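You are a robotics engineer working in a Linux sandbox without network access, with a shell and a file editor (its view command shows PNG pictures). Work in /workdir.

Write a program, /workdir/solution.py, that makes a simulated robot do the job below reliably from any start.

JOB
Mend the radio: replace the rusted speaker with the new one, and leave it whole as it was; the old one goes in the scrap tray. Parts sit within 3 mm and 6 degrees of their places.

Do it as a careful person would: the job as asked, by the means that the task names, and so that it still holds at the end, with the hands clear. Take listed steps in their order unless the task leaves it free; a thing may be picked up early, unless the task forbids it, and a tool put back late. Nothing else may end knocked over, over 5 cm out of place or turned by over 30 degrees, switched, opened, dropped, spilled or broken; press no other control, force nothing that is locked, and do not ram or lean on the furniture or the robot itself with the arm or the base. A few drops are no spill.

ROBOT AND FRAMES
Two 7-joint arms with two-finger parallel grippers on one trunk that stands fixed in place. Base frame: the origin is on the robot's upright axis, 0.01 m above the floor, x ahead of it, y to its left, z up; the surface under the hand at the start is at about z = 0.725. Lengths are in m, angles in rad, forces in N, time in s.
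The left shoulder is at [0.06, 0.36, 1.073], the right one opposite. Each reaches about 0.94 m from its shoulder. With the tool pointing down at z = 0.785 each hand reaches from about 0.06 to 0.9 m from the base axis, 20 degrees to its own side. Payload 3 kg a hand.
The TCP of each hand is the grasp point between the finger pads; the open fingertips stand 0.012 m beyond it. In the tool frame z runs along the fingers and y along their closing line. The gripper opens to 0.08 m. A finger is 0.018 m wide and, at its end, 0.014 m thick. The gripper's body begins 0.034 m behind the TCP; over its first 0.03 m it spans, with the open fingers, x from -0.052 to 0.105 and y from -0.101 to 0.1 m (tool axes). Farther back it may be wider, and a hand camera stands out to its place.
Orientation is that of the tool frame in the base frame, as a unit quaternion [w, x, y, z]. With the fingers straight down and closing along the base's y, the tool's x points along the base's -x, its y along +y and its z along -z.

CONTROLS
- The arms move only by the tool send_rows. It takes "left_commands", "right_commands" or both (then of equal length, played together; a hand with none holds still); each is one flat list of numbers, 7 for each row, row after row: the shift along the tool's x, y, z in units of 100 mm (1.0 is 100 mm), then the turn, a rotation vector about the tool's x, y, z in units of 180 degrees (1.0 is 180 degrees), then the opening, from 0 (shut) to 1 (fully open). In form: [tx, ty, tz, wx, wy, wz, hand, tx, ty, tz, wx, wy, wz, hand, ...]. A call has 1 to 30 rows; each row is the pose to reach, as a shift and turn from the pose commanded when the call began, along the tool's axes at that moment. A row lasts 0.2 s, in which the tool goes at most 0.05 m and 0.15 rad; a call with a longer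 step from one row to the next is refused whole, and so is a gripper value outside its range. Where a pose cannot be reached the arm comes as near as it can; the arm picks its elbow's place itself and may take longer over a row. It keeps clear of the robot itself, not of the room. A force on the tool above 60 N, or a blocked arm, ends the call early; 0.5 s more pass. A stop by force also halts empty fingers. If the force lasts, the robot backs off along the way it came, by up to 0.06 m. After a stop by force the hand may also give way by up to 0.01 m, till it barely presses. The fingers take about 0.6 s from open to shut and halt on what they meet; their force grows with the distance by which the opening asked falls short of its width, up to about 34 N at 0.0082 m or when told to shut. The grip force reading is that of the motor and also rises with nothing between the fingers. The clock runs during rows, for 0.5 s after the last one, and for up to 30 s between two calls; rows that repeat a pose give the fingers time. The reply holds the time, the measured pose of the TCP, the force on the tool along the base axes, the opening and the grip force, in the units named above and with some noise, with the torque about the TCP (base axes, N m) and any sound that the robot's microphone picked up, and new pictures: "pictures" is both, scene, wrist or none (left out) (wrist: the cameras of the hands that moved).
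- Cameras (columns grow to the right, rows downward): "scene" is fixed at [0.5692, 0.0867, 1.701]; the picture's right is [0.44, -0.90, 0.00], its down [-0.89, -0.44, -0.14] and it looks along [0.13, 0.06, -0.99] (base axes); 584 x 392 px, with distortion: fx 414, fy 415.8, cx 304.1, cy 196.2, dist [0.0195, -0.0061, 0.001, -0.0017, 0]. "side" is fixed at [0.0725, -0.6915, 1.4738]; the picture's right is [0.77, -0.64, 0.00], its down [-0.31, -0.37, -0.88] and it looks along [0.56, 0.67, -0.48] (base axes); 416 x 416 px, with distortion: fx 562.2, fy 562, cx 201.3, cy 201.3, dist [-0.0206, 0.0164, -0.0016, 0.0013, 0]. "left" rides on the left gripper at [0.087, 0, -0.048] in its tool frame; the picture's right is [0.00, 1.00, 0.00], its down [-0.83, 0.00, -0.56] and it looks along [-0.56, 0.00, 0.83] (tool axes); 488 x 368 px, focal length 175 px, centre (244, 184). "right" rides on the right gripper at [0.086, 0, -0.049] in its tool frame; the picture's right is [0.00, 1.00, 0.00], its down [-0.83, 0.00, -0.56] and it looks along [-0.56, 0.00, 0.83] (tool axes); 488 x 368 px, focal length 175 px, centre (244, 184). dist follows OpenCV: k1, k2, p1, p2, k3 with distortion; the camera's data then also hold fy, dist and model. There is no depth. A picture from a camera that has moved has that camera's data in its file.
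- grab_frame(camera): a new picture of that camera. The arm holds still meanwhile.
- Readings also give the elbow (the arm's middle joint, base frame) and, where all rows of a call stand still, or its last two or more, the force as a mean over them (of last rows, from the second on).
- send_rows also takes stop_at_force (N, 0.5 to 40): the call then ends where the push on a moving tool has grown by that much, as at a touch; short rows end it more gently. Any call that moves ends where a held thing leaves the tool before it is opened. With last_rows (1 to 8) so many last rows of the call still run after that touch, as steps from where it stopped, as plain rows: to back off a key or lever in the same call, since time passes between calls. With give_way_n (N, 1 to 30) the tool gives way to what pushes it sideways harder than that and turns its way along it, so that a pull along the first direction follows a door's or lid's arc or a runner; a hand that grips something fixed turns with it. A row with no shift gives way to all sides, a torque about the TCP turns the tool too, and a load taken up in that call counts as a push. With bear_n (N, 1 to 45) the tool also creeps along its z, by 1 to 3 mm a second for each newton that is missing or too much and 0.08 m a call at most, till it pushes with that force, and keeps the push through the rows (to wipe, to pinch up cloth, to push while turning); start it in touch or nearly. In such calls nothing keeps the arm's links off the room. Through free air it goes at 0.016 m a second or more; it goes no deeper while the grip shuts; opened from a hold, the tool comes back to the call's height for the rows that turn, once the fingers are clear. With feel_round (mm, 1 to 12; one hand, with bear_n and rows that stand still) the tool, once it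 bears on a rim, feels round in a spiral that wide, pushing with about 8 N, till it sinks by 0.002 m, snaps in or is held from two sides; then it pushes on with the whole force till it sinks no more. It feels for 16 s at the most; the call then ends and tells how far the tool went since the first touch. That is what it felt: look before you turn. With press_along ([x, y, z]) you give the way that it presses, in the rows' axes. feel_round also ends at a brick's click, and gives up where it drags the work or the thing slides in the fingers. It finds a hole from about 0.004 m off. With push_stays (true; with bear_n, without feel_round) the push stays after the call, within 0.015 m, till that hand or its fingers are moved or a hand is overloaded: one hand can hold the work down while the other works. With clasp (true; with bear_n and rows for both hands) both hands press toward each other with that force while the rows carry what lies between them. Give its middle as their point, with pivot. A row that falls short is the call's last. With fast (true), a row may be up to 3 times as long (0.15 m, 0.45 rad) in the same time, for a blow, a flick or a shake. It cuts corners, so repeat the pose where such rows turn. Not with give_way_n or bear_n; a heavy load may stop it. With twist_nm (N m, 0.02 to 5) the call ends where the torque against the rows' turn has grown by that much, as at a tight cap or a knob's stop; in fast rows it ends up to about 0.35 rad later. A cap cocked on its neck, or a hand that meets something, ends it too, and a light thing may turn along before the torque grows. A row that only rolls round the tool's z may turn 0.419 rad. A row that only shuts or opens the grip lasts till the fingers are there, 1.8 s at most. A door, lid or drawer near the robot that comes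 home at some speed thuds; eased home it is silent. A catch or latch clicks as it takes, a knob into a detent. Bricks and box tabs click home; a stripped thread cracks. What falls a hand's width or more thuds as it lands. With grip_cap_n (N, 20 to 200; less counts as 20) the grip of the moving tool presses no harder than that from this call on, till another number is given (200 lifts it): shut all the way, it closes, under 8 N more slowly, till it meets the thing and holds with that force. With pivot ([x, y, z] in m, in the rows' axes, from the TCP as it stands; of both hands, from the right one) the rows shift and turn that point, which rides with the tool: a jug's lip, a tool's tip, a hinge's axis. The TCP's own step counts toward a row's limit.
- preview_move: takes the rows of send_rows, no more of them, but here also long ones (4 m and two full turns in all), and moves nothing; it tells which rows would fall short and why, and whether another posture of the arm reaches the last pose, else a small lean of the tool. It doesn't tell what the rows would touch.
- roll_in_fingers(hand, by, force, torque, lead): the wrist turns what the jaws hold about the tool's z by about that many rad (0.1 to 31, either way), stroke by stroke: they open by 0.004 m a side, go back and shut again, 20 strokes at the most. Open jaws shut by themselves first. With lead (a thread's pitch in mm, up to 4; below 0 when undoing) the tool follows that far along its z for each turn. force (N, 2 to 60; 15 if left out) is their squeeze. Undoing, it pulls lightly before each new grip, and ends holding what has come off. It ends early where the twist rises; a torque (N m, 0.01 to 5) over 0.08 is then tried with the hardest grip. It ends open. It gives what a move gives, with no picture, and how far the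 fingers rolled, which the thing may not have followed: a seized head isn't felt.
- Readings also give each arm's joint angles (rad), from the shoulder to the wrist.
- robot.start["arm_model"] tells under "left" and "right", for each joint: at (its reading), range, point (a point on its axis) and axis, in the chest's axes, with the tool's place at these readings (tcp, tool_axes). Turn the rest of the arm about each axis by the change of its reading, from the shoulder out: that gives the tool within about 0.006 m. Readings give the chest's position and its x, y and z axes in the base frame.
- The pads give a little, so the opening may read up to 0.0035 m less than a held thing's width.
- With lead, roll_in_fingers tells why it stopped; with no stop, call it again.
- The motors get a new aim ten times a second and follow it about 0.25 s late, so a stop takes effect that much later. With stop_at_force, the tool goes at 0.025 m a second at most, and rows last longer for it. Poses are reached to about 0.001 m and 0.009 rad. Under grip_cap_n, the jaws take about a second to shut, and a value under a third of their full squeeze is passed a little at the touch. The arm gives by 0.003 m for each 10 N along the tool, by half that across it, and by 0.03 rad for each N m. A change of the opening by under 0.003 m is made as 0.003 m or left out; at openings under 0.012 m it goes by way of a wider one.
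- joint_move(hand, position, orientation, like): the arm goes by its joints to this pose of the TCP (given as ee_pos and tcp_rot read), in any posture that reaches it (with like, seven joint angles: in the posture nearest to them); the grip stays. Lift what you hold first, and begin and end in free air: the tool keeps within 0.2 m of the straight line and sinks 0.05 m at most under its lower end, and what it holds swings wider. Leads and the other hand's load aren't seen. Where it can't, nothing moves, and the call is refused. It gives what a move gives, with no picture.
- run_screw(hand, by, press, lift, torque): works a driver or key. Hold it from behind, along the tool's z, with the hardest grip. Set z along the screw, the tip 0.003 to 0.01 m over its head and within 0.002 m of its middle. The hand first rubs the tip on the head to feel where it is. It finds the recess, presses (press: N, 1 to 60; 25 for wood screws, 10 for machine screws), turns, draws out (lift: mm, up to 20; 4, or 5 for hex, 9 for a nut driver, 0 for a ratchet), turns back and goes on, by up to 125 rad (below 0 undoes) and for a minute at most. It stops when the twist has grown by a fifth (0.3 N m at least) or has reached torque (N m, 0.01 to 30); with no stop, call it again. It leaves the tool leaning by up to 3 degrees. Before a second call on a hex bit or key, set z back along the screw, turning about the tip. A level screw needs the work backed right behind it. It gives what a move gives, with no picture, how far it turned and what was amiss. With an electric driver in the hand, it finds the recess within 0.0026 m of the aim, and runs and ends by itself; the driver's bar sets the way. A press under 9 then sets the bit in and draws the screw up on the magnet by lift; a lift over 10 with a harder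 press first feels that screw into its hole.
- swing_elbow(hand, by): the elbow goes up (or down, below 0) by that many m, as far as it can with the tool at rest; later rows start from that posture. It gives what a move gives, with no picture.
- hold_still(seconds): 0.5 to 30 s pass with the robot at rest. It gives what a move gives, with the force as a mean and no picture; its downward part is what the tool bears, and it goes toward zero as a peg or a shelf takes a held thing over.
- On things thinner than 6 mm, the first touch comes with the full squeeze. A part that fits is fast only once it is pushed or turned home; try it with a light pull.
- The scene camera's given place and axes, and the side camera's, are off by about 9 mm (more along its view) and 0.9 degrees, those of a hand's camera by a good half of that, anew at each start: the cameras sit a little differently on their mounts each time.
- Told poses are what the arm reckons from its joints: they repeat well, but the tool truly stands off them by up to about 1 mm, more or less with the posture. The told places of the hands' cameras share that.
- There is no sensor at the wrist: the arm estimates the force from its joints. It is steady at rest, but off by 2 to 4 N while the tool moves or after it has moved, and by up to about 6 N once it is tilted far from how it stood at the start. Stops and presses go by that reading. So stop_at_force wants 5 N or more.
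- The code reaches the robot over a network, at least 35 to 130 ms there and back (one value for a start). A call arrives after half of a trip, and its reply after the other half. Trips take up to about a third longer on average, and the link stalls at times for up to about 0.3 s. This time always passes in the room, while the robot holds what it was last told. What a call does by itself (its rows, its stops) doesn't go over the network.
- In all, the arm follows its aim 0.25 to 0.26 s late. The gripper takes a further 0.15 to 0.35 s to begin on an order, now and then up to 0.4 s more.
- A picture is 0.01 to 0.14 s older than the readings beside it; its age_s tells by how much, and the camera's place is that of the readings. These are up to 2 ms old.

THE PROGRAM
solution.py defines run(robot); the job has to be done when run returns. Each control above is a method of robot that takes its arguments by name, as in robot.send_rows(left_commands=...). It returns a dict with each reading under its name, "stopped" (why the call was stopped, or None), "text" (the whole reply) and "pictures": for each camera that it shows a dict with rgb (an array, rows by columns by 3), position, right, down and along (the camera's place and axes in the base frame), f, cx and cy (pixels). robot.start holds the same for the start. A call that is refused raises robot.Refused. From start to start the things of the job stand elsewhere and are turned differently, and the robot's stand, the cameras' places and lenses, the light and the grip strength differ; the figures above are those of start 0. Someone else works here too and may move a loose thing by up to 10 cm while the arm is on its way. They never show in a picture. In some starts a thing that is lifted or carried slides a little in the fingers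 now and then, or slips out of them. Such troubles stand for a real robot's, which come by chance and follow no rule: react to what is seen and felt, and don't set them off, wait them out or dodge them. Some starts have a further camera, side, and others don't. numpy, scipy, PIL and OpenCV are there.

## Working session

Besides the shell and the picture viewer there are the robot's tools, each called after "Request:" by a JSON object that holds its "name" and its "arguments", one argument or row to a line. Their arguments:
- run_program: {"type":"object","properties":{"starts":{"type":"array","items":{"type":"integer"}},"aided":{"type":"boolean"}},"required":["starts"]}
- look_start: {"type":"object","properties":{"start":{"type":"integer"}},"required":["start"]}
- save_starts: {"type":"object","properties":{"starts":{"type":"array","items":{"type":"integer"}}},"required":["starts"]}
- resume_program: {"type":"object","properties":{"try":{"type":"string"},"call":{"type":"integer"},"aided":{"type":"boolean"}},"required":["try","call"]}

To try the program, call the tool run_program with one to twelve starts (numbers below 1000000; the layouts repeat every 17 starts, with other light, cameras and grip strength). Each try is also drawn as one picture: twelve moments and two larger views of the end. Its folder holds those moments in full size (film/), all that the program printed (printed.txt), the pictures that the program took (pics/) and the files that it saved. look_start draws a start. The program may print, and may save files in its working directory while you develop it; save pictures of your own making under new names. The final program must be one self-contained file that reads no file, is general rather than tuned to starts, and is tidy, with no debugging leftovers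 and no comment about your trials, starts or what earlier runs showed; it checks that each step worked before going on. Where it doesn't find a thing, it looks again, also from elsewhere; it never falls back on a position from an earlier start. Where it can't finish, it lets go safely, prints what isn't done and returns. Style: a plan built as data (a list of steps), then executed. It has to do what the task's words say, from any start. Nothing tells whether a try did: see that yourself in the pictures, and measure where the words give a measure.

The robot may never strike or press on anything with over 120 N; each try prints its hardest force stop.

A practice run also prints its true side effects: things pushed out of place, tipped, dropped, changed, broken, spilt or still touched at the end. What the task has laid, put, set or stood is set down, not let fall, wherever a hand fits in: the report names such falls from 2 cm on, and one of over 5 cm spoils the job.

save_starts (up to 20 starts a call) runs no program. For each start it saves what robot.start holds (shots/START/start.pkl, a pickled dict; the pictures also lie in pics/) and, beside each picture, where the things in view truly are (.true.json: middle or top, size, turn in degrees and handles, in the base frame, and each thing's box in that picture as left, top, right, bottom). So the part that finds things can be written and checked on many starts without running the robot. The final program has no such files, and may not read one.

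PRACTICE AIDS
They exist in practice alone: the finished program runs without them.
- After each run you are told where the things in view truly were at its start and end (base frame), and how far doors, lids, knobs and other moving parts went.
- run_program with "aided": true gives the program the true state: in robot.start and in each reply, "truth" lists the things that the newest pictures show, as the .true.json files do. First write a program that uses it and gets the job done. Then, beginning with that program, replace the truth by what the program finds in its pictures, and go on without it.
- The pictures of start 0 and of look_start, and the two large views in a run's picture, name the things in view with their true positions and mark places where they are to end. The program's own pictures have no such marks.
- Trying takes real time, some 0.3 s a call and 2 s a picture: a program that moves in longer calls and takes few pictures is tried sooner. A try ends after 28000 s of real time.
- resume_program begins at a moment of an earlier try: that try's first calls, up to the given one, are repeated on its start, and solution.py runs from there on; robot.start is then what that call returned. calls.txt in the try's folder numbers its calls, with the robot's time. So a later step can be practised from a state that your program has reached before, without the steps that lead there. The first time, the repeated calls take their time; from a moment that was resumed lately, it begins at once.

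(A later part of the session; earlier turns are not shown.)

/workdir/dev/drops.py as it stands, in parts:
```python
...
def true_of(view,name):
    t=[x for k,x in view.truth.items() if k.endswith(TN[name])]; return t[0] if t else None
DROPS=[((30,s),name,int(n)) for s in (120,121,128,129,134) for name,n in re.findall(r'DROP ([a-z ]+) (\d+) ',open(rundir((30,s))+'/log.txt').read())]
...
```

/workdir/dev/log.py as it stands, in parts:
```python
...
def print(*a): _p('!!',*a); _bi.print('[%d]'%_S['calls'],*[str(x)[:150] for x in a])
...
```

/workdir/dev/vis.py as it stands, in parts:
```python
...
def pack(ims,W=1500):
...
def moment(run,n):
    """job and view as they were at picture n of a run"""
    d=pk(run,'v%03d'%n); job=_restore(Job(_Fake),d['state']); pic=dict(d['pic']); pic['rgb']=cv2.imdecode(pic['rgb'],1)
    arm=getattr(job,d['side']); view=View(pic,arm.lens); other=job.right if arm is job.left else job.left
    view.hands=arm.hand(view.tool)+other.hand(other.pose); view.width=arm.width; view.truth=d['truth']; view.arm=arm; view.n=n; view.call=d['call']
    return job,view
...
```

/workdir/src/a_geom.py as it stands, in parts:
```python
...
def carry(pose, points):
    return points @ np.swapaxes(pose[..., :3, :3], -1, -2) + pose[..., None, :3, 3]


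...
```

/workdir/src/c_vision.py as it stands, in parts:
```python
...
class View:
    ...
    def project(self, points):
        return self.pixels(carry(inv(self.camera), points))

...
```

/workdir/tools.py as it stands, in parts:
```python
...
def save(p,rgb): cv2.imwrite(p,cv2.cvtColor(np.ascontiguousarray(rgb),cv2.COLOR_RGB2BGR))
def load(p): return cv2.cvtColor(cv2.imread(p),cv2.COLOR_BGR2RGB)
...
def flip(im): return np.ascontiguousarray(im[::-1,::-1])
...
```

```bash
cd /workdir; cat src/f_job.py; cat dev/log.py; cat mkdev.sh
```

```text
# ---------------------------------------------------------------- the job

WRIST = 125  # how far the tool may yaw either way
NUDGES = [(0, 0), (0, 0), (0, 0), (1, 0), (-1, 0), (0, 1), (0, -1), (2, 0), (-2, 0),
          (1, 1), (-1, -1), (1, -1), (-1, 1)]


def tool_for(thing, grip, pose=None):
    """The tool's pose for a grip on a thing, as it lies or at another pose."""
    height = grip.floor * thing.scale + 1 + fingertip_depth(grip.lean)
    place = thing.pose if pose is None else pose
    return place @ at(0, grip.y * thing.scale, height) @ pointing_down(grip.yaw, grip.lean)


class Job(Bench):
    def __init__(self, robot):
        super().__init__(robot)
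        self.places = {}
        self.grips = {}
        self.first_views = []
        self.misses = Counter()

    # -- choosing places and grips

    def grips_of(self, thing):
        return [RADIO_GRIP] if thing is self.radio else PARTS[thing.name].grips

    def obstacles(self, *left_out):
        """A map of heights that also counts the places kept free, and takes unknown things as steep."""
        kept = [self.things[name].moved_to(pose) for name, pose in self.places.items()
                if self.things[name] not in left_out]
        known = cv2.dilate(self.relief(self.standing()), np.ones((7, 7))) > 0
        unknown = ~self.bare & ~known & (self.table_top().cumsum(0) > 0)
        guess = 1.5 * self.CELL * cv2.distanceTransform(np.uint8(unknown), cv2.DIST_L2, 5) + 10 * unknown
        return np.maximum(self.relief(self.standing(*left_out) + kept), np.float32(guess))

    def clash(self, tool, opening, obstacles):
        """How much of a hand would be among the obstacles."""
        points = carry(tool, hand_points(opening))
        heights = obstacles[self.cells(points)]
        return np.maximum(self.table + heights + 4 * (heights > 0) - points[:, 2], 0).sum()

    def free_places(self, thing, grips, near, spare, margin, ignore=()):
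        """Poses on bare table, nearest first, at which these (arm, grip) pairs can get at a thing."""
        obstacles = self.obstacles(thing, *ignore)
        room, to_edge = (self.CELL * cv2.distanceTransform(np.uint8(free), cv2.DIST_L2, 5)
                         for free in (obstacles == 0, self.table_top()))
        room = np.minimum(room, to_edge - 25)
        yaw = np.clip(yaw_of(self.things['holder'].pose), *np.array([-WRIST, WRIST]) - grips[0][1].yaw)
        footprint = thing.moved_to(at(yaw=yaw)).points[:, :2]
        spots = self.AREA[::2, ::2][room[::2, ::2] > margin]
        spots = spots[room[self.cells(spots[:, None] + footprint)].min(1) > margin]
        for x, y in spots[np.argsort(norm(spots - near, axis=1))]:
            pose = at(x, y, self.table, yaw)
            tools = [(arm, tool_for(thing, grip, pose), grip.width + 24) for arm, grip in grips]
            if all(arm.spare_reach(tool) > spare and not self.clash(tool, opening, obstacles)
                   for arm, tool, opening in tools):
                yield pose

    def best_place(self, thing, grips, near, ignore=()):
        """A free place, well within reach and with room round it if there is one."""
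        return next((place for spare, margin in ((90, 24), (55, 22), (25, 20), (12, 10))
                     for place in self.free_places(thing, grips, near, spare, margin, ignore)), None)

    def choose_grip(self, thing):
        """An arm and a grip for a thing: the left hand's plain grip, if that has the reach and the room."""
        if thing.carrier:
            return self.left, self.grips_of(thing)[0]
        turns = sorted(range(-90, 91, 15), key=abs) if thing.shape.round else (0, 180, -180)
        leans = (0,) if thing is self.radio else (0, 10, -10, 17, -20, 22, 27)
        obstacles, options = self.obstacles(thing), []
        for lean, arm, turn, grip in itertools.product(leans, (self.left, self.right), turns, self.grips_of(thing)):
            grip = grip._replace(yaw=grip.yaw + turn, lean=lean)
            tool = tool_for(thing, grip)
            spare = arm.spare_reach(tool)
            if spare > 3 and abs(yaw_of(thing.pose) + grip.yaw) < WRIST:
                cost = 5 * self.clash(tool, self.opening_for(thing, grip), obstacles) + max(0, 18 - spare)
                options.append((cost, arm, grip))
        if not options:
            raise Trouble(f'no hand can get at the {thing.name}')
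        return min(options, key=lambda option: option[0])[1:]

    def opening_for(self, thing, grip):
        width = grip.width * thing.scale
        if thing.shape.round and thing.carrier is self.radio:
            return width / 2 + LEDGE_DISTANCE * thing.scale - 14
        return width + 15

    # -- handling

    def locate(self, thing, view):
        """Updates a resting thing, and the radio if it lies in that; tells whether it was near its place."""
        outer, before = thing.carrier or thing, thing.pose
        if not self.track(outer, view):
            self.find(outer)
            return False
        if apart(before, thing.pose)[0] > 15:
            return False
        if thing.carrier and thing.name not in self.snapped and not self.track(thing, view, 3):
            self.find(thing)
            return False
        return True

    def still_there(self, thing, view):
        others = self.others(thing) + view.hands
        return quality(refine(view, thing, others, thing.pose, (0.7, 0.7, 0.3, 0, 0, 0.5))) > 0.8

    def inspect(self, thing):
        middle = (thing.pose @ at(z=thing.shape.high[2] / 2))[:3, 3]
        if thing.carrier:
            middle = (self.radio.pose @ at(0, 5, 35))[:3, 3]
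        return self.locate(thing, self.look_at(self.left, middle, 140, yaw_of(self.radio.pose), 82))

    def poise(self, arm, thing, grip):
        """Brings the open fingertips to just above a thing."""
        side = (0, 0.7, -0.7)[self.misses['grasp', thing.name] % 3]
        depth = (thing.shape.high[2] - grip.floor) * thing.scale + 3
        goal = raised(tool_for(thing, grip), depth) @ at(y=side)
        arm.move(raised(goal, arm.aim[2, 3] - goal[2, 3]))
        if arm.move(goal, step=5, touch=9):
            raise Trouble(f'the hand met something above the {thing.name}')
        arm.settle(goal, 0.5 if thing.shape.round and thing.carrier else 0.9)
        return depth

    def grasp(self, arm, thing, grip, depth):
        """Lowers the poised fingers round a thing and shuts them; gives its pose in the tool's frame."""
        goal = tool_for(thing, grip)
        thing.touch()
        if arm.rise(-depth, step=3, touch=7):
            if arm.pose[2, 3] > goal[2, 3] + 2.5:
                self.misses['grasp', thing.name] += 1
                raise Trouble(f'a finger met something beside the {thing.name}')
            arm.rise(0.7)
        arm.open_to(0)
        if not -4 < arm.width - grip.width * thing.scale < 2.5:
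            arm.open_to(self.opening_for(thing, grip))
            raise Trouble(f'the fingers missed the {thing.name}')
        self.grips[arm], thing.slid = grip, False
        x, _, z, _, pitch, _ = steps_of(inv(arm.pose) @ goal)
        return motion([x, 0, z, 0, pitch, 0]) @ inv(tool_for(thing, grip, np.eye(4)))

    def lift(self, arm):
        """Draws a held thing straight up, clear of what it lay in."""
        thing = self.held_by(arm)
        relief = cv2.dilate(self.relief(self.standing()), np.ones((5, 5))) + self.table
        arm.rise(relief[self.cells(thing.points)].max() + 18 - thing.pose[2, 3], step=5, rest=1)

    def pick_up(self, thing):
        if thing.lost:
            self.find(thing)
        for _ in range(4):
            if thing.shape.round:
                thing.put(at(*thing.pose[:3, 3], yaw_of(self.radio.pose)), thing.carrier)
            arm, grip = self.choose_grip(thing)
            self.stand_by(self.other(arm))
            self.travel(arm, raised(tool_for(thing, grip), 70), self.opening_for(thing, grip))
            if not self.locate(thing, self.look(arm)):
                continue
            depth = self.poise(arm, thing, grip)
            if self.still_there(thing, self.look(arm)):
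                thing.carrier, thing.offset = arm, self.grasp(arm, thing, grip, depth)
                return self.lift(arm)
        raise Trouble(f'the {thing.name} keeps moving')

    def fetch(self, thing):
        """Gets a thing squarely into the left hand's plain grip, laying it down in between if need be."""
        for _ in range(4):
            if not isinstance(thing.carrier, Arm):
                self.pick_up(thing)
            if thing.carrier is self.left and self.grips[self.left] == self.grips_of(thing)[0] and not thing.slid:
                return
            self.park(thing)
        raise Trouble(f'the {thing.name} cannot be gripped squarely')

    def let_go(self, arm, pose, carrier=None):
        thing = self.held_by(arm)
        thing.put(pose, carrier)
        thing.touch()
        arm.open_to(max(self.opening_for(thing, self.grips[arm]), arm.width + 3))
        arm.rise(45, step=8)

    def set_down(self, thing, place):
        """Puts a held thing down on the table or the tray's floor."""
        arm = thing.carrier
        self.travel(arm, raised(place, 25) @ inv(thing.offset))
        touched = arm.rise(-32, step=4, touch=7)
        if touched and thing.pose[2, 3] > place[2, 3] + 9:
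            self.bare[self.cells(thing.points)] = False
            arm.rise(30)
            raise Trouble(f'something lies where the {thing.name} was to go')
        self.let_go(arm, level(thing.pose, place[2, 3]))

    def park(self, thing):
        """Lays a held thing on the table where the left hand can take it again."""
        arm = thing.carrier
        grips = [(arm, self.grips[arm]), (self.left, self.grips_of(thing)[0])]
        near = self.places.get(thing.name, self.places['radio'] @ at(-30, 200))[:2, 3]
        place = self.best_place(thing, grips, near)
        if place is None:
            raise Trouble(f'there is no room for the {thing.name}')
        self.set_down(thing, place)
        self.locate(thing, self.look(arm))

    def lower_into(self, thing, place, entry):
        """Lowers a held thing between its guides; tells whether it got down to its place."""
        arm = thing.carrier
        nudge = np.multiply(NUDGES[self.misses['fit', thing.name] % len(NUDGES)], 0.9)
        start = raised(place, entry + 3) @ inv(thing.offset) @ at(*nudge)
        arm.move(raised(start, 8))
        arm.heard = ''
        if not arm.rise(-8, step=4, touch=7):
            arm.settle(start, 0.5)
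            arm.rise(place[2, 3] - thing.pose[2, 3] - 1, step=2.5, touch=7)
        self.radio.touch()
        if thing.pose[2, 3] < place[2, 3] + 2.3 or 'snap' in arm.heard:
            return True
        self.misses['fit', thing.name] += 1
        arm.rise(entry + 10, step=5)
        return False

    def bear_down(self, arm, force, until='never'):
        """Presses harder and harder with touching fingers, up to a force or a sound."""
        for _ in range(12):
            if norm(arm.force) > force - 3 or until in arm.heard:
                break
            arm.strain(force)

    def touch_down(self, arm, goal):
        """Sets the fingertips on a surface at about the goal."""
        if not arm.move(raised(goal, 8), step=5, touch=9):
            arm.settle(raised(goal, 8), 1)
        if not arm.rise(-18, step=3, touch=7) or abs(arm.pose[2, 3] - goal[2, 3]) > 4:
            raise Trouble('the radio is not as high as it should be there')

    def pull_off(self, thing):
        """Undoes a snap fit: one hand holds the radio down, the other pulls the part."""
        radio, hold = self.radio, PARTS[thing.name].hold
        puller, holder = (self.left, self.right)[::1 if hold.puller == 'left' else -1]
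        self.inspect(radio)
        self.travel(self.left, raised(self.two_hand_tools(thing, radio.pose)[self.left], 40))
        tools = self.two_hand_tools(thing, radio.pose)
        self.travel(holder, raised(tools[holder], 40), hold.down.width * radio.scale)
        self.travel(puller, raised(tools[puller], 40), self.opening_for(thing, hold.pull))
        self.touch_down(holder, tools[holder])
        offset = self.grasp(puller, thing, hold.pull, self.poise(puller, thing, hold.pull))
        puller.heard = holder.heard = ''
        idle, gripped = puller.force[2], puller.pose
        while 'pop' not in puller.heard + holder.heard:
            pull = idle - puller.force[2]
            if pull > 48 or puller.pose[2, 3] > gripped[2, 3] + 8:
                puller.move(gripped, step=2)
                raise Trouble(f'the {thing.name} does not come off')
            self.bear_down(holder, min(1.5 * pull + 16, 55))
            puller.strain(idle - pull - 7)
        self.snapped.remove(thing.name)
        radio.shape = self.assembly()
        thing.carrier, thing.offset = puller, offset
        puller.move(raised(gripped, puller.pose[2, 3] - gripped[2, 3]), step=4)
        holder.move(tools[holder], raised(tools[holder], 30), step=6)
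        self.stand_by(holder)
        self.lift(puller)

    def two_hand_tools(self, thing, pose):
        """Where each hand goes to pull a part off the radio at that pose."""
        hold = PARTS[thing.name].hold
        puller, holder = (self.left, self.right)[::1 if hold.puller == 'left' else -1]
        gap = (PARTS[thing.name].home[0] + hold.pull.y - hold.down.y) * (1 - thing.scale)
        return {puller: tool_for(thing, hold.pull, pose @ self.home(thing.name)),
                holder: tool_for(self.radio, hold.down, pose @ at(y=-gap))}

    def press_home(self, thing):
        """Presses a part that rests on its catch until it snaps in."""
        arm, part = self.left, PARTS[thing.name]
        y = 0 if thing.name != 'clip' else part.grips[0].y
        top = 1e3 - cast(np.array([0, y, 1e3]), np.array([[0, 0, -1]]), [Thing(part.shape, np.eye(4))])[0][0]
        goal = tool_for(thing, Grip(y, top, 0, -90, 0))
        self.travel(arm, raised(goal, 40), 0)
        self.touch_down(arm, goal)
        self.bear_down(arm, 54, until='snap')
        arm.rise(50, step=6)
        thing.touch()

    # -- the steps of the plan

    def survey(self):
        """Finds the radio, the tray, the new speaker and the free parts of the table."""
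        self.stand_by(self.right)
        self.look(self.left)
        self.look(self.right)
        self.things = {}
        views = list(self.lookouts())
        self.measure_table()
        self.things['radio'] = self.radio = radio = self.find_radio(views)
        self.first_views = self.measure_radio([(-70, 62), (0, 60), (0, 88)])
        self.things['holder'] = Thing(HOLDER, radio.pose, radio.scale, 'holder')
        for name, part in PARTS.items():
            self.things[name] = Thing(part.shape, self.home(name), radio.scale, name)
            self.things[name].carrier = radio
        if not any(self.spot_tray(view) for view in views):
            raise Trouble('the scrap tray is not to be seen')
        self.things['new speaker'].put(at(z=self.table))
        self.find(self.things['new speaker'], views[::-1])

    def choose_places(self):
        """Keeps a place for the radio where both hands reach it, and one for the battery."""
        radio, battery, speaker = (self.things[name] for name in ('radio', 'battery', 'new speaker'))
        downs = [(self.right, part.hold.down) for part in PARTS.values()
                 if part.hold and part.hold.puller == 'left']
        grips = [(self.right, PARTS['battery'].hold.pull), (self.left, PARTS['battery'].grips[0])]
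        spots = self.free_places(radio, [*downs, (self.left, RADIO_GRIP)], radio.pose[:2, 3], 45, 28, [speaker])
        for place, ignore in itertools.product(itertools.islice(spots, 0, 40, 4), ([], [speaker])):
            self.places = {'radio': place}
            beside = self.best_place(battery, grips, place[:2, 3], ignore)
            if beside is not None:
                self.places['battery'] = beside
                return
        raise Trouble('there is no room to work on the table')

    def make_handy(self, name):
        """Moves a loose part that is in the way, or that the left hand can't take plainly."""
        thing = self.things[name]
        if thing.lost:
            self.find(thing)
        if not thing.carrier:
            crowded = cv2.dilate(self.obstacles(thing), np.ones((7, 7)))[self.cells(thing.points)].any()
            kept, self.places = self.places, {}
            arm, grip = self.choose_grip(thing)
            try:
                if crowded or arm is self.right or grip.lean:
                    self.pick_up(thing)
            finally:
                self.places = kept
        if thing.carrier:
            self.park(thing)

    def radio_to_work_place(self):
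        radio = self.radio
        if radio.lost or not radio.carrier and max(apart(radio.pose, self.places['radio'])) > 12:
            self.pick_up(radio)
        if radio.carrier:
            self.set_down(radio, self.places['radio'])
            self.locate(radio, self.look(self.left))

    def measure_again(self):
        """Views of the radio from all sides give a better size for it and its parts."""
        radio, holder = self.radio, self.things['holder']
        self.measure_radio([(-90, 60), (0, 88), (0, 50), (70, 62)])
        for name in PARTS:
            thing = self.things[name]
            thing.scale, thing.sightings = radio.scale, []
            if thing.carrier:
                thing.offset = self.home(name)
        at_first = radio.moved_to(holder.pose)
        for view in self.first_views:
            self.track(at_first, view, 3)
        holder.scale = radio.scale
        holder.put(at_first.pose)

    def take_out(self, name):
        thing = self.things[name]
        if thing.lost:
            self.find(thing)
        if name in self.snapped:
            self.pull_off(thing)
        elif thing.carrier is self.radio:
            self.pick_up(thing)
        if thing.carrier:
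            self.park(thing)
        self.places.pop(name, None)

    def scrap(self, name):
        thing = self.things[name]
        if thing.carrier is not self.left:
            self.pick_up(thing)
        if thing.carrier is self.right:
            self.fetch(thing)
        self.find_tray()
        self.set_down(thing, at(*self.tray.pose[:2, 3], self.table + TRAY_FLOOR, yaw_of(thing.pose)))
        self.inspect(thing)
        if np.any(np.abs(carry(inv(self.tray.pose), thing.points)[:, :2]) > self.tray.shape.high[:2]):
            raise Trouble(f'the {name} is not in the tray')

    def put_in(self, name):
        thing, part, radio, arm = self.things[name], PARTS[name], self.radio, self.left
        home = self.home(name)
        if part.base:
            home = at(*self.things[part.base].offset[:2, 3], home[2, 3])
        for tries in range(1, len(NUDGES) + 1):
            self.fetch(thing)
            above = raised(radio.pose @ home, max(62 * radio.scale - home[2, 3], 20) + 12)
            self.travel(arm, above @ inv(thing.offset))
            view = self.look(arm)
            self.track_held(arm, view)
            if self.locate(radio, view) and not thing.slid:
                if self.lower_into(thing, radio.pose @ home, part.entry * radio.scale):
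                    break
                thing.slid = tries % 2 == 0
        else:
            raise Trouble(f'the {name} does not go in')
        self.let_go(arm, radio.pose @ home, radio)
        if not self.inspect(thing):
            raise Trouble(f'the {name} is not in its place')
        if part.hold:
            if 'snap' not in arm.heard:
                self.press_home(thing)
            if 'snap' not in arm.heard:
                raise Trouble(f'the {name} does not snap in')
            self.snapped.append(name)
            thing.offset, radio.shape = self.home(name), self.assembly()

    def radio_to_holder(self):
        radio, arm, place = self.radio, self.left, self.things['holder'].pose
        for tries in range(1, len(NUDGES) + 1):
            self.fetch(radio)
            self.travel(arm, raised(place, 32) @ inv(radio.offset))
            self.track_held(arm, self.look(arm))
            if not radio.slid:
                if self.lower_into(radio, place, 14 * radio.scale):
                    break
                radio.slid = tries % 2 == 0
        else:
            raise Trouble('the radio does not go into its holder')
        self.let_go(arm, place)
        if not self.inspect(radio) or max(apart(radio.pose, place)) > 3:
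            raise Trouble('the radio is not in its holder')

    def clear_hands(self):
        for arm in (self.right, self.left):
            self.stand_by(arm)

    def recover(self):
        """After trouble: notes what has left the fingers, and gets empty hands clear."""
        for arm in (self.left, self.right):
            thing = self.held_by(arm)
            if thing:
                arm.open_to(0)
                if arm.width < 8:
                    thing.put(level(thing.pose, self.table))
                    thing.lost = True
            elif arm.opening == 0 and arm.width > 1:
                arm.open_to(arm.width + 6)
        for arm in (self.left, self.right):
            if not self.held_by(arm):
                arm.rise(max(0, self.table + 140 - arm.aim[2, 3]), step=10)


STACK = ['clip', 'battery', 'chassis', 'can', 'board', 'ring']
PLAN = [
    (Job.survey,),
    (Job.choose_places,),
    (Job.make_handy, 'new speaker'),
    (Job.radio_to_work_place,),
    (Job.measure_again,),
    *[(Job.take_out, name) for name in STACK],
    (Job.scrap, 'old speaker'),
    (Job.put_in, 'new speaker'),
    *[(Job.put_in, name) for name in reversed(STACK)],
    (Job.radio_to_holder,),
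    (Job.clear_hands,),
]


def describe(step):
    return ' '.join([step[0].__name__.replace('_', ' '), *step[1:]])


def attempt(job, step, tries=4):
    for _ in range(tries):
        try:
            step[0](job, *step[1:])
            return True
        except Trouble as trouble:
            print(f'{describe(step)}: {trouble}')
            job.recover()
    return False


def run(robot):
    job = Job(robot)
    for index, step in enumerate(PLAN):
        if not attempt(job, step):
            print('Not done: ' + ', '.join(map(describe, PLAN[index:])))
            return
    print('The radio is mended.')

# ================= development instrumentation =================
import pickle as _pk, time as _tm, traceback as _tb, builtins as _bi, sys as _sys
Arm.push=property(lambda a:a.force[2])
np.set_printoptions(precision=2,suppress=True,linewidth=200)
_S=dict(job=None,n=0,calls=0,truth={},t=0,depth=0,short=[])
_LOG=open('log.txt','w')
def _p(*a): _bi.print('%4d %s'%(_S['calls'],' '*_S['depth']),*a,file=_LOG,flush=True)
def print(*a): _p('!!',*a); _bi.print('[%d]'%_S['calls'],*[str(x)[:150] for x in a])
def _f(p): s=steps_of(p); return '(%.1f %.1f %.1f y%.1f t%.1f)'%(*s[:3],yaw_of(p),min(tilt_of(p),180-tilt_of(p)))
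_TN={'radio':'radio housing','clip':'belt clip','battery':'flat battery pack','chassis':'radio chassis','can':'shield can','board':'circuit board','ring':'retainer','old speaker':'d speaker','new speaker':'new speaker','tray':'scrap tray'}
def _true(thing,pose=None):
    t=[v for k,v in _S['truth'].items() if k.endswith(_TN.get(thing.name,'?'))]
    if not t: return ''
    t=t[0]; pose=thing.pose if pose is None else pose; sh=HOUSING if thing.name=='radio' else thing.shape
    c=carry(pose,((sh.low+sh.high)/2*thing.scale)[None])[0]
    return 'TRUE d%s yaw%+.1f tilt %s'%((c-np.array(t['centre'])*1000).round(1),0 if sh.round else wrap(yaw_of(pose)-t.get('yaw',0)-90,180),t.get('tilt'))
class _Robot:
    def __init__(s,r): s.r=r; s.start=r.start; s.Refused=r.Refused
    def __getattr__(s,k):
        def f(**kw):
            rep=getattr(s.r,k)(**kw); _S['calls']+=1
            if k=='grab_frame':
                _S['pic']=rep['pictures'][kw['camera']]; tr=rep.get('truth') or []
                _S['truth']={t['name']:t for t in (tr.get('things') if isinstance(tr,dict) else tr) if 'centre' in t}
            else:
                _S['t']=rep.get('time',_S['t'])
                ex=[l for l in rep['text'].split('\n') if not l.startswith(('time','left_','right_','chest','left joints','right joints','stops so far')) and 'as much as was asked;' not in l]
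                if ex: _p('   text:',ex)
            return rep
        return f
def _wrap(cls,name,after=None,before=None):
    f=getattr(cls,name)
    def g(self,*a,**k):
        ctx=before(self,*a,**k) if before else None
        _S['depth']+=1
        try: r=f(self,*a,**k)
        finally: _S['depth']-=1
        if after: after(self,r,ctx,*a,**k)
        return r
    g.__name__=name; setattr(cls,name,g)
def _state(job):
    key=lambda c:None if c is None else getattr(c,'side',None) or c.name
    return dict(table=job.table,bare=np.packbits(job.bare),snapped=list(job.snapped),places=dict(job.places),grips={a.side:tuple(g) for a,g in job.grips.items()},
      things={n:dict(solids=[tuple(s) for s in t.shape.solids],offset=t.offset,pose=t.pose,scale=t.scale,carrier=key(t.carrier),lost=t.lost,extra=dict(slid=t.slid)) for n,t in job.things.items()},
      arms={a.side:dict(pose=a.pose,aim=a.aim,width=a.width,opening=a.opening,lens=a.lens and dict(vars(a.lens))) for a in (job.left,job.right)})
def _look(job,view,ctx,arm):
    _S['n']+=1; view.n=_S['n']; pic={k:v for k,v in _S['pic'].items()}
    pic['rgb']=cv2.imencode('.png',pic['rgb'])[1]
    _pk.dump(dict(pic=pic,side=arm.side,truth=_S['truth'],state=_state(job),call=_S['calls']),open('v%03d.pkl'%view.n,'wb'))
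_wrap(Bench,'look',_look)
_refine=refine
def refine(*a,**k):
    r=_refine(*a,**k); _S.setdefault('m',[]).append(r); return r
def _q(): m=_S.pop('m',[]); return ' '.join('e%.2f c%.2f'%(r.edges,r.colours) for r in m[-2:])
def _b(job,thing,*a,**k): _S['m']=[]; return thing.pose
def _single(p0):
    m=_S.get('m'); return steps_of(inv(p0)@m[0].pose)[[0,1,2,5]] if m else ''
_wrap(Bench,'track',lambda job,r,p0,thing,view,*a,**k:_p('track v%d'%view.n,thing.name,r,_f(thing.pose),'single',_single(p0),'joint',steps_of(inv(p0)@thing.pose)[[0,1,5]],_q(),_true(thing)),_b)
def _bh(job,arm,view): _S['m']=[]; _S['v']=view.n; return job.held_by(arm).offset
_wrap(Bench,'track_held',lambda job,r,o,arm,view:_p('held v%d'%view.n,job.held_by(arm).name,'wide',steps_of(inv(view.tool)@_S['m'][1].pose@inv(o))[[0,2,4]],'SLID' if job.held_by(arm).slid else '','used',steps_of(job.held_by(arm).offset@inv(o)),_q(),_true(job.held_by(arm))),_bh)
_wrap(Bench,'find',lambda job,r,c,thing,*a:_p('found',thing.name,_f(thing.pose),' '.join('e%.2f c%.2f'%(r.edges,r.colours) for r in _S['m'][-8:]),_true(thing)),_b)
_wrap(Bench,'find_radio',lambda job,r,c,views:_p('find_radio v%d'%_S['n'],_f(r.pose),r.scale,'best %.2f'%max(m.edges+m.colours for m in _S['m']),_true(r)))
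_wrap(Job,'choose_places',lambda job,r,c:_p('PLACES',*[k+_f(p) for k,p in job.places.items()]))
_wrap(Bench,'spot_tray',lambda job,r,c,view:_p('spot_tray v%d'%view.n,r and (_f(job.tray.pose),job.tray.shape.high,_true(job.tray))))
_wrap(Bench,'measure_lens',lambda job,r,c,arm,pic:_p('lens',arm.side,steps_of(arm.lens.error),arm.lens.white))
_wrap(Bench,'measure_radio',lambda job,r,c,*a:_p('radio',_f(job.radio.pose),'s %.4f'%job.radio.scale,'lens',steps_of(job.left.lens.error),_true(job.radio)))
_wrap(Arm,'settle',lambda arm,r,c,goal,*a,**k:_p('settle',arm.side,_S['calls']-c,steps_of(inv(arm.pose)@goal),'aim',steps_of(inv(arm.pose)@arm.aim),'spare %.0f'%arm.spare_reach(goal)),lambda *a,**k:_S['calls'])
_wrap(Job,'grasp',lambda job,r,c,arm,thing,grip,*a,**k:_p('grasp',thing.name,arm.side,tuple(grip),'dw %.1f'%(arm.width-grip.width*thing.scale),'off',steps_of(inv(arm.pose)@tool_for(thing,grip))[:3]))
_wrap(Job,'let_go',before=lambda job,arm,pose,*a,**k:_p('let_go',job.held_by(arm).name,_f(pose),'held at',steps_of(inv(pose)@job.held_by(arm).pose),'push %.1f'%arm.push))
_wrap(Job,'lower_into',lambda job,r,c,thing,place,*a,**k:(_p if r else print)('lower_into',thing.name,r,'touch at',steps_of(inv(place)@_S['touch']@thing.offset)))
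_MV=open('moves.txt','w')
def _sent(arm,r,c,poses,touch):
    _S.update(touch=arm.pose) if touch else _S.update(least=min(_S.get('least',0),arm.push))
    _bi.print(_S['calls'],arm.side,_sys._getframe(4).f_code.co_name,len(poses),touch,r,'aim',_f(arm.aim),'pose',_f(arm.pose),'F %.0f %.0f %.1f w %.1f'%(*arm.force,arm.width),file=_MV,flush=True)
_wrap(Arm,'send',_sent)
_wrap(Job,'still_there',lambda job,r,c,thing,view:(_p if r else print)('still v%d'%view.n,thing.name,r,_q(),_true(thing)),_b)
_wrap(Job,'touch_down',lambda job,r,c,arm,goal,*a,**k:_p('touch_down',arm.side,'dz %.1f'%(arm.pose[2,3]-goal[2,3]+1)))
_wrap(Job,'bear_down',lambda job,r,c,arm,*a,**k:k and _p('bear_down',arm.side,'%.1f'%arm.push,arm.heard))
_wrap(Bench,'measure_table',lambda job,r,c:_p('TABLE %.1f'%job.table,_f(job.left.pose),[t['foot_top_z'][0] for k,t in _S['truth'].items() if k=='new speaker']))
_wrap(Job,'pull_off',lambda job,r,c,thing:_p('POP',thing.name,'%.1f'%_S['least']),lambda *a:_S.update(least=0))
PLAN=[(getattr(Job,s[0].__name__),*s[1:]) for s in PLAN]
_attempt=attempt
def attempt(job,step,*a,**k):
    _S['job']=job; _p('== STEP',describe(step),'t=%.0f'%_S['t'],'real %.0f'%(_tm.time()-_S['t0']),'cpu %.0f'%_tm.process_time())
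    _pk.dump(_state(job),open('s%03d.pkl'%_S['calls'],'wb'))
    return _attempt(job,step,*a,**k)
_run=run
def run(robot):
    _S['t0']=_tm.time()
    try: _run(_Robot(robot))
    except Exception: _p(_tb.format_exc()); _bi.print(_tb.format_exc()[-700:])
    _bi.print('calls',_S['calls'],'pics',_S['n'],'sim %.0f real %.0f'%(_S['t'],_tm.time()-_S['t0']))
#!/bin/bash
cd /workdir; cat src/[a-z]_*.py dev/log.py "$@" > solution.py; python3 -m py_compile solution.py
```

```bash
cd /workdir; ls runs | tail -40 | tr '\n' ' '; echo; ls runs/029* | head -20; cat lg.sh; cat dev/drops.py; cat dev/x_drop.py; cat dev/vis.py; cat dev/ed.py; cat dev/hist.py
```

```text
018_start5 019_start5 020_start5 021_start5 023_start5 024_start0 024_start5 025_start0 025_start1 025_start12 025_start13 025_start2 025_start3 026_start102 026_start103 026_start104 026_start105 026_start106 026_start108 026_start114 026_start115 027_start5 028_start102 028_start105 028_start106 028_start114 029_start103 029_start104 029_start106 029_start108 029_start109 029_start110 029_start111 029_start114 030_start114 030_start120 030_start121 030_start128 030_start129 030_start134 
runs/029_start103:
calls.txt
film
film.png
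log.txt
moves.txt
pics
printed.txt
s000.pkl
s025.pkl
s038.pkl
s051.pkl
s059.pkl
s085.pkl
solution.py
v001.pkl
v002.pkl
v003.pkl
v004.pkl
v005.pkl
#!/bin/bash
# lg.sh run start pattern
grep -E "$3" /workdir/runs/$(printf %03d $1)_start$2/log.txt | sed 's/single \[[^]]*\] //; s/used \[[^]]*\] //; s/aim \[[^]]*\] //; s/  */ /g; s/ t0.0)/)/g; s/ tilt 0$//' | cut -c1-${4:-180}
from vis import *
import re
TN={'radio':'radio housing','clip':'belt clip','battery':'flat battery pack','chassis':'radio chassis','can':'shield can','board':'circuit board','ring':'retainer','old speaker':'d speaker','new speaker':'new speaker','tray':'scrap tray'}
def true_of(view,name):
    t=[x for k,x in view.truth.items() if k.endswith(TN[name])]; return t[0] if t else None
DROPS=[((30,s),name,int(n)) for s in (120,121,128,129,134) for name,n in re.findall(r'DROP ([a-z ]+) (\d+) ',open(rundir((30,s))+'/log.txt').read())]
if __name__=='__main__':
    ims=[]
    for run,name,n in DROPS:
        t=true_of(moment(run,n-1)[1],name)
        if t['tilt']<10: continue
        row=[]
        for k in (n-2,n-1,n):
            job,v=moment(run,k); c=v.project(np.array([t['centre']])*1000)[0]
            r=36 if name in('can','ring','old speaker','new speaker') else 72
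            im=cv2.getRectSubPix(v.rgb,(2*r,2*r),tuple(map(float,c))); row.append(flip(cv2.resize((255*np.clip(im/230,0,1)**.75).astype(np.uint8),(160,160),interpolation=cv2.INTER_CUBIC)))
        im=np.hstack(row); cv2.putText(im,'%d %s %d'%(run[1],name,t['tilt']),(2,12),0,.45,(255,255,0),1); ims.append(im)
    save('/workdir/tmp/a.png',pack(ims,1950))

# ---- collect tumbled parts
_rng=np.random.default_rng(int(_tm.time()*1e3)%2**31)
def _tumble(job,thing):
    arm=thing.carrier; r=job.radio; n=thing.name
    inside=n in('ring','old speaker') or n=='new speaker'
    if n=='battery': xy=(_rng.uniform(-30,40),_rng.uniform(-150,-125))
    elif inside: xy=(_rng.uniform(-10,25),_rng.uniform(15,55) if n=='ring' else _rng.uniform(-50,10))
    else: xy={'clip':(_rng.uniform(0,40),_rng.uniform(120,170)),'chassis':(_rng.uniform(85,130),_rng.uniform(-40,40)),'can':(_rng.uniform(-10,20),_rng.uniform(100,130)),'board':(_rng.uniform(10,80),_rng.uniform(250,400))}[n]
    pose=r.pose@at(*xy,_rng.uniform(55,75))
    job.travel(arm,pose@inv(thing.offset))
    lean=job.grips[arm].lean
    if _rng.random()<.65:
        k=_rng.uniform(-50,-20)-lean if lean else _rng.choice([-1,1])*_rng.uniform(25,45)
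        try:
            arm.rise(40 if lean else 10); arm.move(arm.aim@motion([0,0,0,0,-k,0]))
        except Trouble: pass
    arm.open_to(80); where=thing.pose[:3,3].copy(); thing.put(level(thing.pose,job.table)); thing.lost=True
    arm.rise(80); where[2]=job.table+15
    for yaw,e in ((-55,62),(0,86),(55,62)): v=job.look_at(job.left,where,190,yaw,e)
    t=[x for k,x in _S['truth'].items() if k.endswith(_TN[n])]
    print('DROP',n,v.n,t and t[0].get('tilt'))
def drop(job,name):
    thing=job.things[name]
    if name in job.snapped: job.pull_off(thing)
    elif not isinstance(thing.carrier,Arm): job.pick_up(thing)
    _tumble(job,thing); job.places.pop(name,None)
PLAN=PLAN[:5]+[(drop,n) for n in STACK+['old speaker','new speaker']]
import sys; sys.path.insert(0,'/workdir')
from tools import *
for f in sorted(glob.glob('/workdir/src/[a-z]_*.py')): exec(compile(open(f).read(),f,'exec'))
exec(open('/workdir/dev/restore.py').read())
np.set_printoptions(precision=2,suppress=True,linewidth=190)
def overlay(view,items,k=3,crop=True,gamma=0.75,pad=12):
    """items: (to_camera, outline)"""
    im=(255*np.clip(view.rgb/230.,0,1)**gamma).astype(np.uint8); im=up(im,k); allp=[]
    for fr,e in items:
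        if not len(e.points): continue
        px,n=view.trace(fr,e); gap,cl=view.nearest_edges(px,n,2); allp.append(px[view.inside(px)])
        for p,g,c,w in zip(px,gap,cl,e.weights):
            col=(255,0,255) if c<0.3 else (0,255,0) if abs(g)<0.4 else (255,255,0) if abs(g)<0.9 else (255,0,0)
            q=((p+0.5)*k-0.5)*16
            if np.abs(q).max()<1e6: cv2.circle(im,(int(q[0]),int(q[1])),22 if w==1 else 14,col,-1,cv2.LINE_AA,4)
    if crop and allp and len(np.concatenate(allp)):
        a=np.concatenate(allp); lo=np.maximum(a.min(0)-pad,0)*k; hi=(a.max(0)+pad)*k
        im=im[int(lo[1]):int(hi[1]),int(lo[0]):int(hi[0])]
    return flip(im)
def show(view,things,k=3,**kw):
    return overlay(view,[(inv(view.camera)@t.frame,outline(t,view.eye,view.hands+[o for o in things if o is not t])) for t in things],k,**kw)
def pack(ims,W=1500):
    rows=[];cur=[];w=0
    for i in ims:
        if w+i.shape[1]>W and cur: rows.append(cur);cur=[];w=0
        cur.append(i);w+=i.shape[1]+4
    rows.append(cur)
    H=sum(max(i.shape[0] for i in r)+4 for r in rows); Wm=max(sum(i.shape[1]+4 for i in r) for r in rows)
    G=np.zeros((H,Wm,3),np.uint8);y=0
    for r in rows:
        x=0
        for i in r: G[y:y+i.shape[0],x:x+i.shape[1]]=i; x+=i.shape[1]+4
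        y+=max(i.shape[0] for i in r)+4
    return G
class _Fake: start=start(0)
def moment(run,n):
    """job and view as they were at picture n of a run"""
    d=pk(run,'v%03d'%n); job=_restore(Job(_Fake),d['state']); pic=dict(d['pic']); pic['rgb']=cv2.imdecode(pic['rgb'],1)
    arm=getattr(job,d['side']); view=View(pic,arm.lens); other=job.right if arm is job.left else job.left
    view.hands=arm.hand(view.tool)+other.hand(other.pose); view.width=arm.width; view.truth=d['truth']; view.arm=arm; view.n=n; view.call=d['call']
    return job,view
def nviews(run): return len(glob.glob(rundir(run)+'/v*.pkl'))
restore=_restore
import re
def sub(f,old,new):
    p='/workdir/'+(f if '/' in f else 'src/'+f+'.py'); s=open(p).read()
    assert s.count(old)==1,(s.count(old),old[:80]); open(p,'w').write(s.replace(old,new))
def fn(f,name,new):
    """replace a whole function or method by new text"""
    p='/workdir/src/'+f+'.py'; L=open(p).read().split('\n')
    idx=[i for i,l in enumerate(L) if re.match(r'\s*def %s\('%name,l)]; assert len(idx)==1,(name,idx)
    i=idx[0]; ind=len(L[i])-len(L[i].lstrip()); j=i+1
    while j<len(L) and (not L[j].strip() or len(L[j])-len(L[j].lstrip())>ind): j+=1
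    k=j
    while not L[j-1].strip(): j-=1
    if new.strip(): L[i:j]=new.strip('\n').split('\n')
    else: L[i:k]=[]
    open(p,'w').write('\n'.join(L))
import sys; sys.path.insert(0,'/workdir')
from tools import *
run=(int(sys.argv[1]),int(sys.argv[2])); last={}
for f in sorted(glob.glob(rundir(run)+'/v*.pkl')):
    d=pickle.load(open(f,'rb'))
    for k,t in d['truth'].items():
        if any(a in k for a in sys.argv[3:]):
            s=([round(1000*c) for c in t['centre']],t.get('yaw'),t.get('tilt'))
            if last.get(k)!=s: print(f[-8:-4],d['call'],k,*s); last[k]=s
```

```bash
cd /workdir; grep -rl "" runs/*/*/log.txt 2>/dev/null | wc -l; grep -r -i "left the\|leaves the\|slip" runs/*/*/log.txt runs/*/log.txt 2>/dev/null | grep '!!' | cut -c1-220
```

```text
0
runs/026_start104/log.txt:  90  !! take out clip: stopped in row 7 (left hand): the held thing left the tool; the commanded pose is now the measured one
runs/029_start103/log.txt: 107  !! take out battery: stopped in row 7 (right hand): the held thing left the tool; the commanded pose is now the measured one
runs/029_start108/log.txt: 361  !! radio to holder: stopped in row 4 (left hand): the held thing left the tool; the commanded pose is now the measured one
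runs/029_start108/log.txt: 374  !! radio to holder: stopped in row 9 (left hand): the held thing left the tool; the commanded pose is now the measured one
runs/029_start109/log.txt: 252  !! put in ring: stopped in row 27 (left hand): the held thing left the tool; the commanded pose is now the measured one
runs/029_start114/log.txt:  41  !! make handy new speaker: stopped in row 4 (left hand): the held thing left the tool; the commanded pose is now the measured one
runs/030_start114/log.txt:  47  !! radio to work place: stopped in row 6 (left hand): the held thing left the tool; the commanded pose is now the measured one
```

```bash
cd /workdir/dev; cat > d1.py <<'E'
from drops import *
import json
for run,name,n in DROPS:
    job,v=moment(run,n-1); t=true_of(v,name); c=np.array(t['centre'])*1000
    print(run[1],name,n,'tilt',t['tilt'],'h %.0f'%(c[2]-job.table),'in radio frame',carry(inv(job.radio.pose),c[None])[0][:2].round(), end=' | ')
print(); print(t)
tl=[]
for f in glob.glob('/workdir/shots/*/pics/*scene.true.json'):
    d=json.load(open(f)); d=d['things'] if isinstance(d,dict) else d
    tl+=[x.get('tilt') for x in d if x['name']=='new speaker']
print(tl)
ims=[]
for run,name,n in DROPS:
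    if name not in('can','battery'): continue
    t=true_of(moment(run,n-1)[1],name); row=[]
    for k in (n-2,n-1,n):
        job,v=moment(run,k); c=v.project(np.array([t['centre']])*1000)[0]
        r=30 if name=='can' else 60
        im=cv2.getRectSubPix(v.rgb,(2*r,2*r),tuple(map(float,c))); row.append(flip(cv2.resize((255*np.clip(im/230,0,1)**.75).astype(np.uint8),(210,210),interpolation=cv2.INTER_CUBIC)))
    im=np.hstack(row); cv2.putText(im,'%d %s %d'%(run[1],name,t['tilt']),(2,12),0,.45,(255,255,0),1); ims.append(im)
save('/workdir/tmp/a.png',pack(ims,1300))
E
python3 d1.py; cat restore.py; cat sv2.py
```

```text
120 clip 25 tilt 0 h 6 in radio frame [-87. 201.] | 120 battery 32 tilt 0 h 8 in radio frame [ -53. -276.] | 120 chassis 36 tilt 0 h 16 in radio frame [108.  82.] | 120 can 41 tilt 180 h 4 in radio frame [-21. 122.] | 120 board 46 tilt 0 h 4 in radio frame [ 82. 300.] | 120 ring 51 tilt 0 h 12 in radio frame [-8. 32.] | 120 old speaker 56 tilt 180 h 8 in radio frame [7. 4.] | 120 new speaker 61 tilt 0 h 20 in radio frame [ 7. -1.] | 121 clip 25 tilt 169 h 19 in radio frame [-34. 244.] | 121 battery 29 tilt 0 h 7 in radio frame [  33. -139.] | 121 chassis 33 tilt 0 h 17 in radio frame [109.  33.] | 121 can 38 tilt 0 h 5 in radio frame [-67. 128.] | 121 board 43 tilt 0 h 4 in radio frame [ 76. 398.] | 121 ring 48 tilt 0 h 12 in radio frame [-9. 33.] | 121 old speaker 53 tilt 0 h 23 in radio frame [-3. 41.] | 121 new speaker 58 tilt 0 h 12 in radio frame [ -6. -41.] | 128 clip 25 tilt 175 h 3 in radio frame [-51. 178.] | 128 battery 29 tilt 0 h 8 in radio frame [  19. -197.] | 128 chassis 33 tilt 12 h 28 in radio frame [95. 79.] | 128 can 38 tilt 90 h 17 in radio frame [ 41. 161.] | 128 board 43 tilt 26 h 17 in radio frame [ 64. 374.] | 128 ring 48 tilt 0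 h 13 in radio frame [ 2. 25.] | 128 old speaker 53 tilt 166 h 12 in radio frame [1. 0.] | 128 new speaker 58 tilt 17 h 15 in radio frame [  0. -33.] | 129 clip 25 tilt 180 h 5 in radio frame [169. 205.] | 129 battery 29 tilt 0 h 7 in radio frame [  -7. -202.] | 129 chassis 33 tilt 4 h 13 in radio frame [123. -49.] | 129 can 38 tilt 180 h 5 in radio frame [ 19. 165.] | 129 board 43 tilt 0 h 27 in radio frame [ 35. 358.] | 129 ring 48 tilt 177 h 12 in radio frame [-8. 43.] | 129 old speaker 53 tilt 180 h 8 in radio frame [ -6. -29.] | 129 new speaker 58 tilt 138 h 13 in radio frame [-14.   7.] | 134 clip 25 tilt 0 h 5 in radio frame [134. 209.] | 134 battery 29 tilt 0 h 7 in radio frame [   5. -193.] | 134 chassis 33 tilt 13 h 25 in radio frame [ 95. 100.] | 134 can 38 tilt 90 h 13 in radio frame [-121.  143.] | 134 board 43 tilt 0 h 25 in radio frame [ 29. 329.] | 134 ring 48 tilt 58 h 26 in radio frame [-17.  41.] | 134 old speaker 53 tilt 0 h 6 in radio frame [ 48. -90.] | 134 new speaker 58 tilt 165 h 11 in radio frame [-7. -2.] | 
{'name': 'new speaker', 'centre': [0.7, 0.087, 0.746], 'size': [0.038, 0.038, 0.012], 'yaw': -123.0, 'tilt': 165, 'foot_top_z': [0.733, 0.759]}
[0, 0, 0, 0, 0, 0, 0, 0, 0, 0, 0, 0, 0, 0, 0, 0, 0, 0, 0, 0, 0, 0, 0, 0, 0, 0, 0, 0, 0, 0, 0, 0, 0, 0, 0, 0, 0]
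def _restore(job,s):
    job.table=s['table']; job.bare=np.unpackbits(s['bare'])[:job.bare.size].reshape(job.bare.shape)>0
    job.snapped=list(s['snapped']); job.places=dict(s['places'])
    for side,a in s['arms'].items():
        arm=getattr(job,side); arm.pose,arm.aim,arm.width,arm.opening=a['pose'],a['aim'],a['width'],a['opening']
        if a['lens']: arm.lens=Lens(a['lens']['mount']); vars(arm.lens).update(a['lens'])
    job.grips={getattr(job,k):Grip(*g) for k,g in s['grips'].items()}
    job.things={n:Thing(Shape(*[Solid(*x) for x in t['solids']]),t['offset'],t['scale'],n) for n,t in s['things'].items()}
    for n,t in s['things'].items():
        c=t['carrier']; job.things[n].carrier=c and (job.things[c] if c in job.things else getattr(job,c)); job.things[n].lost=t['lost']
        vars(job.things[n]).update(t.get('extra',{}))
    job.radio=job.things.get('radio'); job.tray=job.things.get('tray')
    return job
from vis import *
ims=[]
for a in sys.argv[2:]:
    r,s,n=a.split(':'); raw=n.endswith('r'); job,view=moment((int(r),int(s)),int(n.strip('r')))
    ims.append(show(view,[] if raw else job.others(),int(sys.argv[1]),crop=False))
save('/workdir/tmp/a.png',pack(ims,2000))
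```

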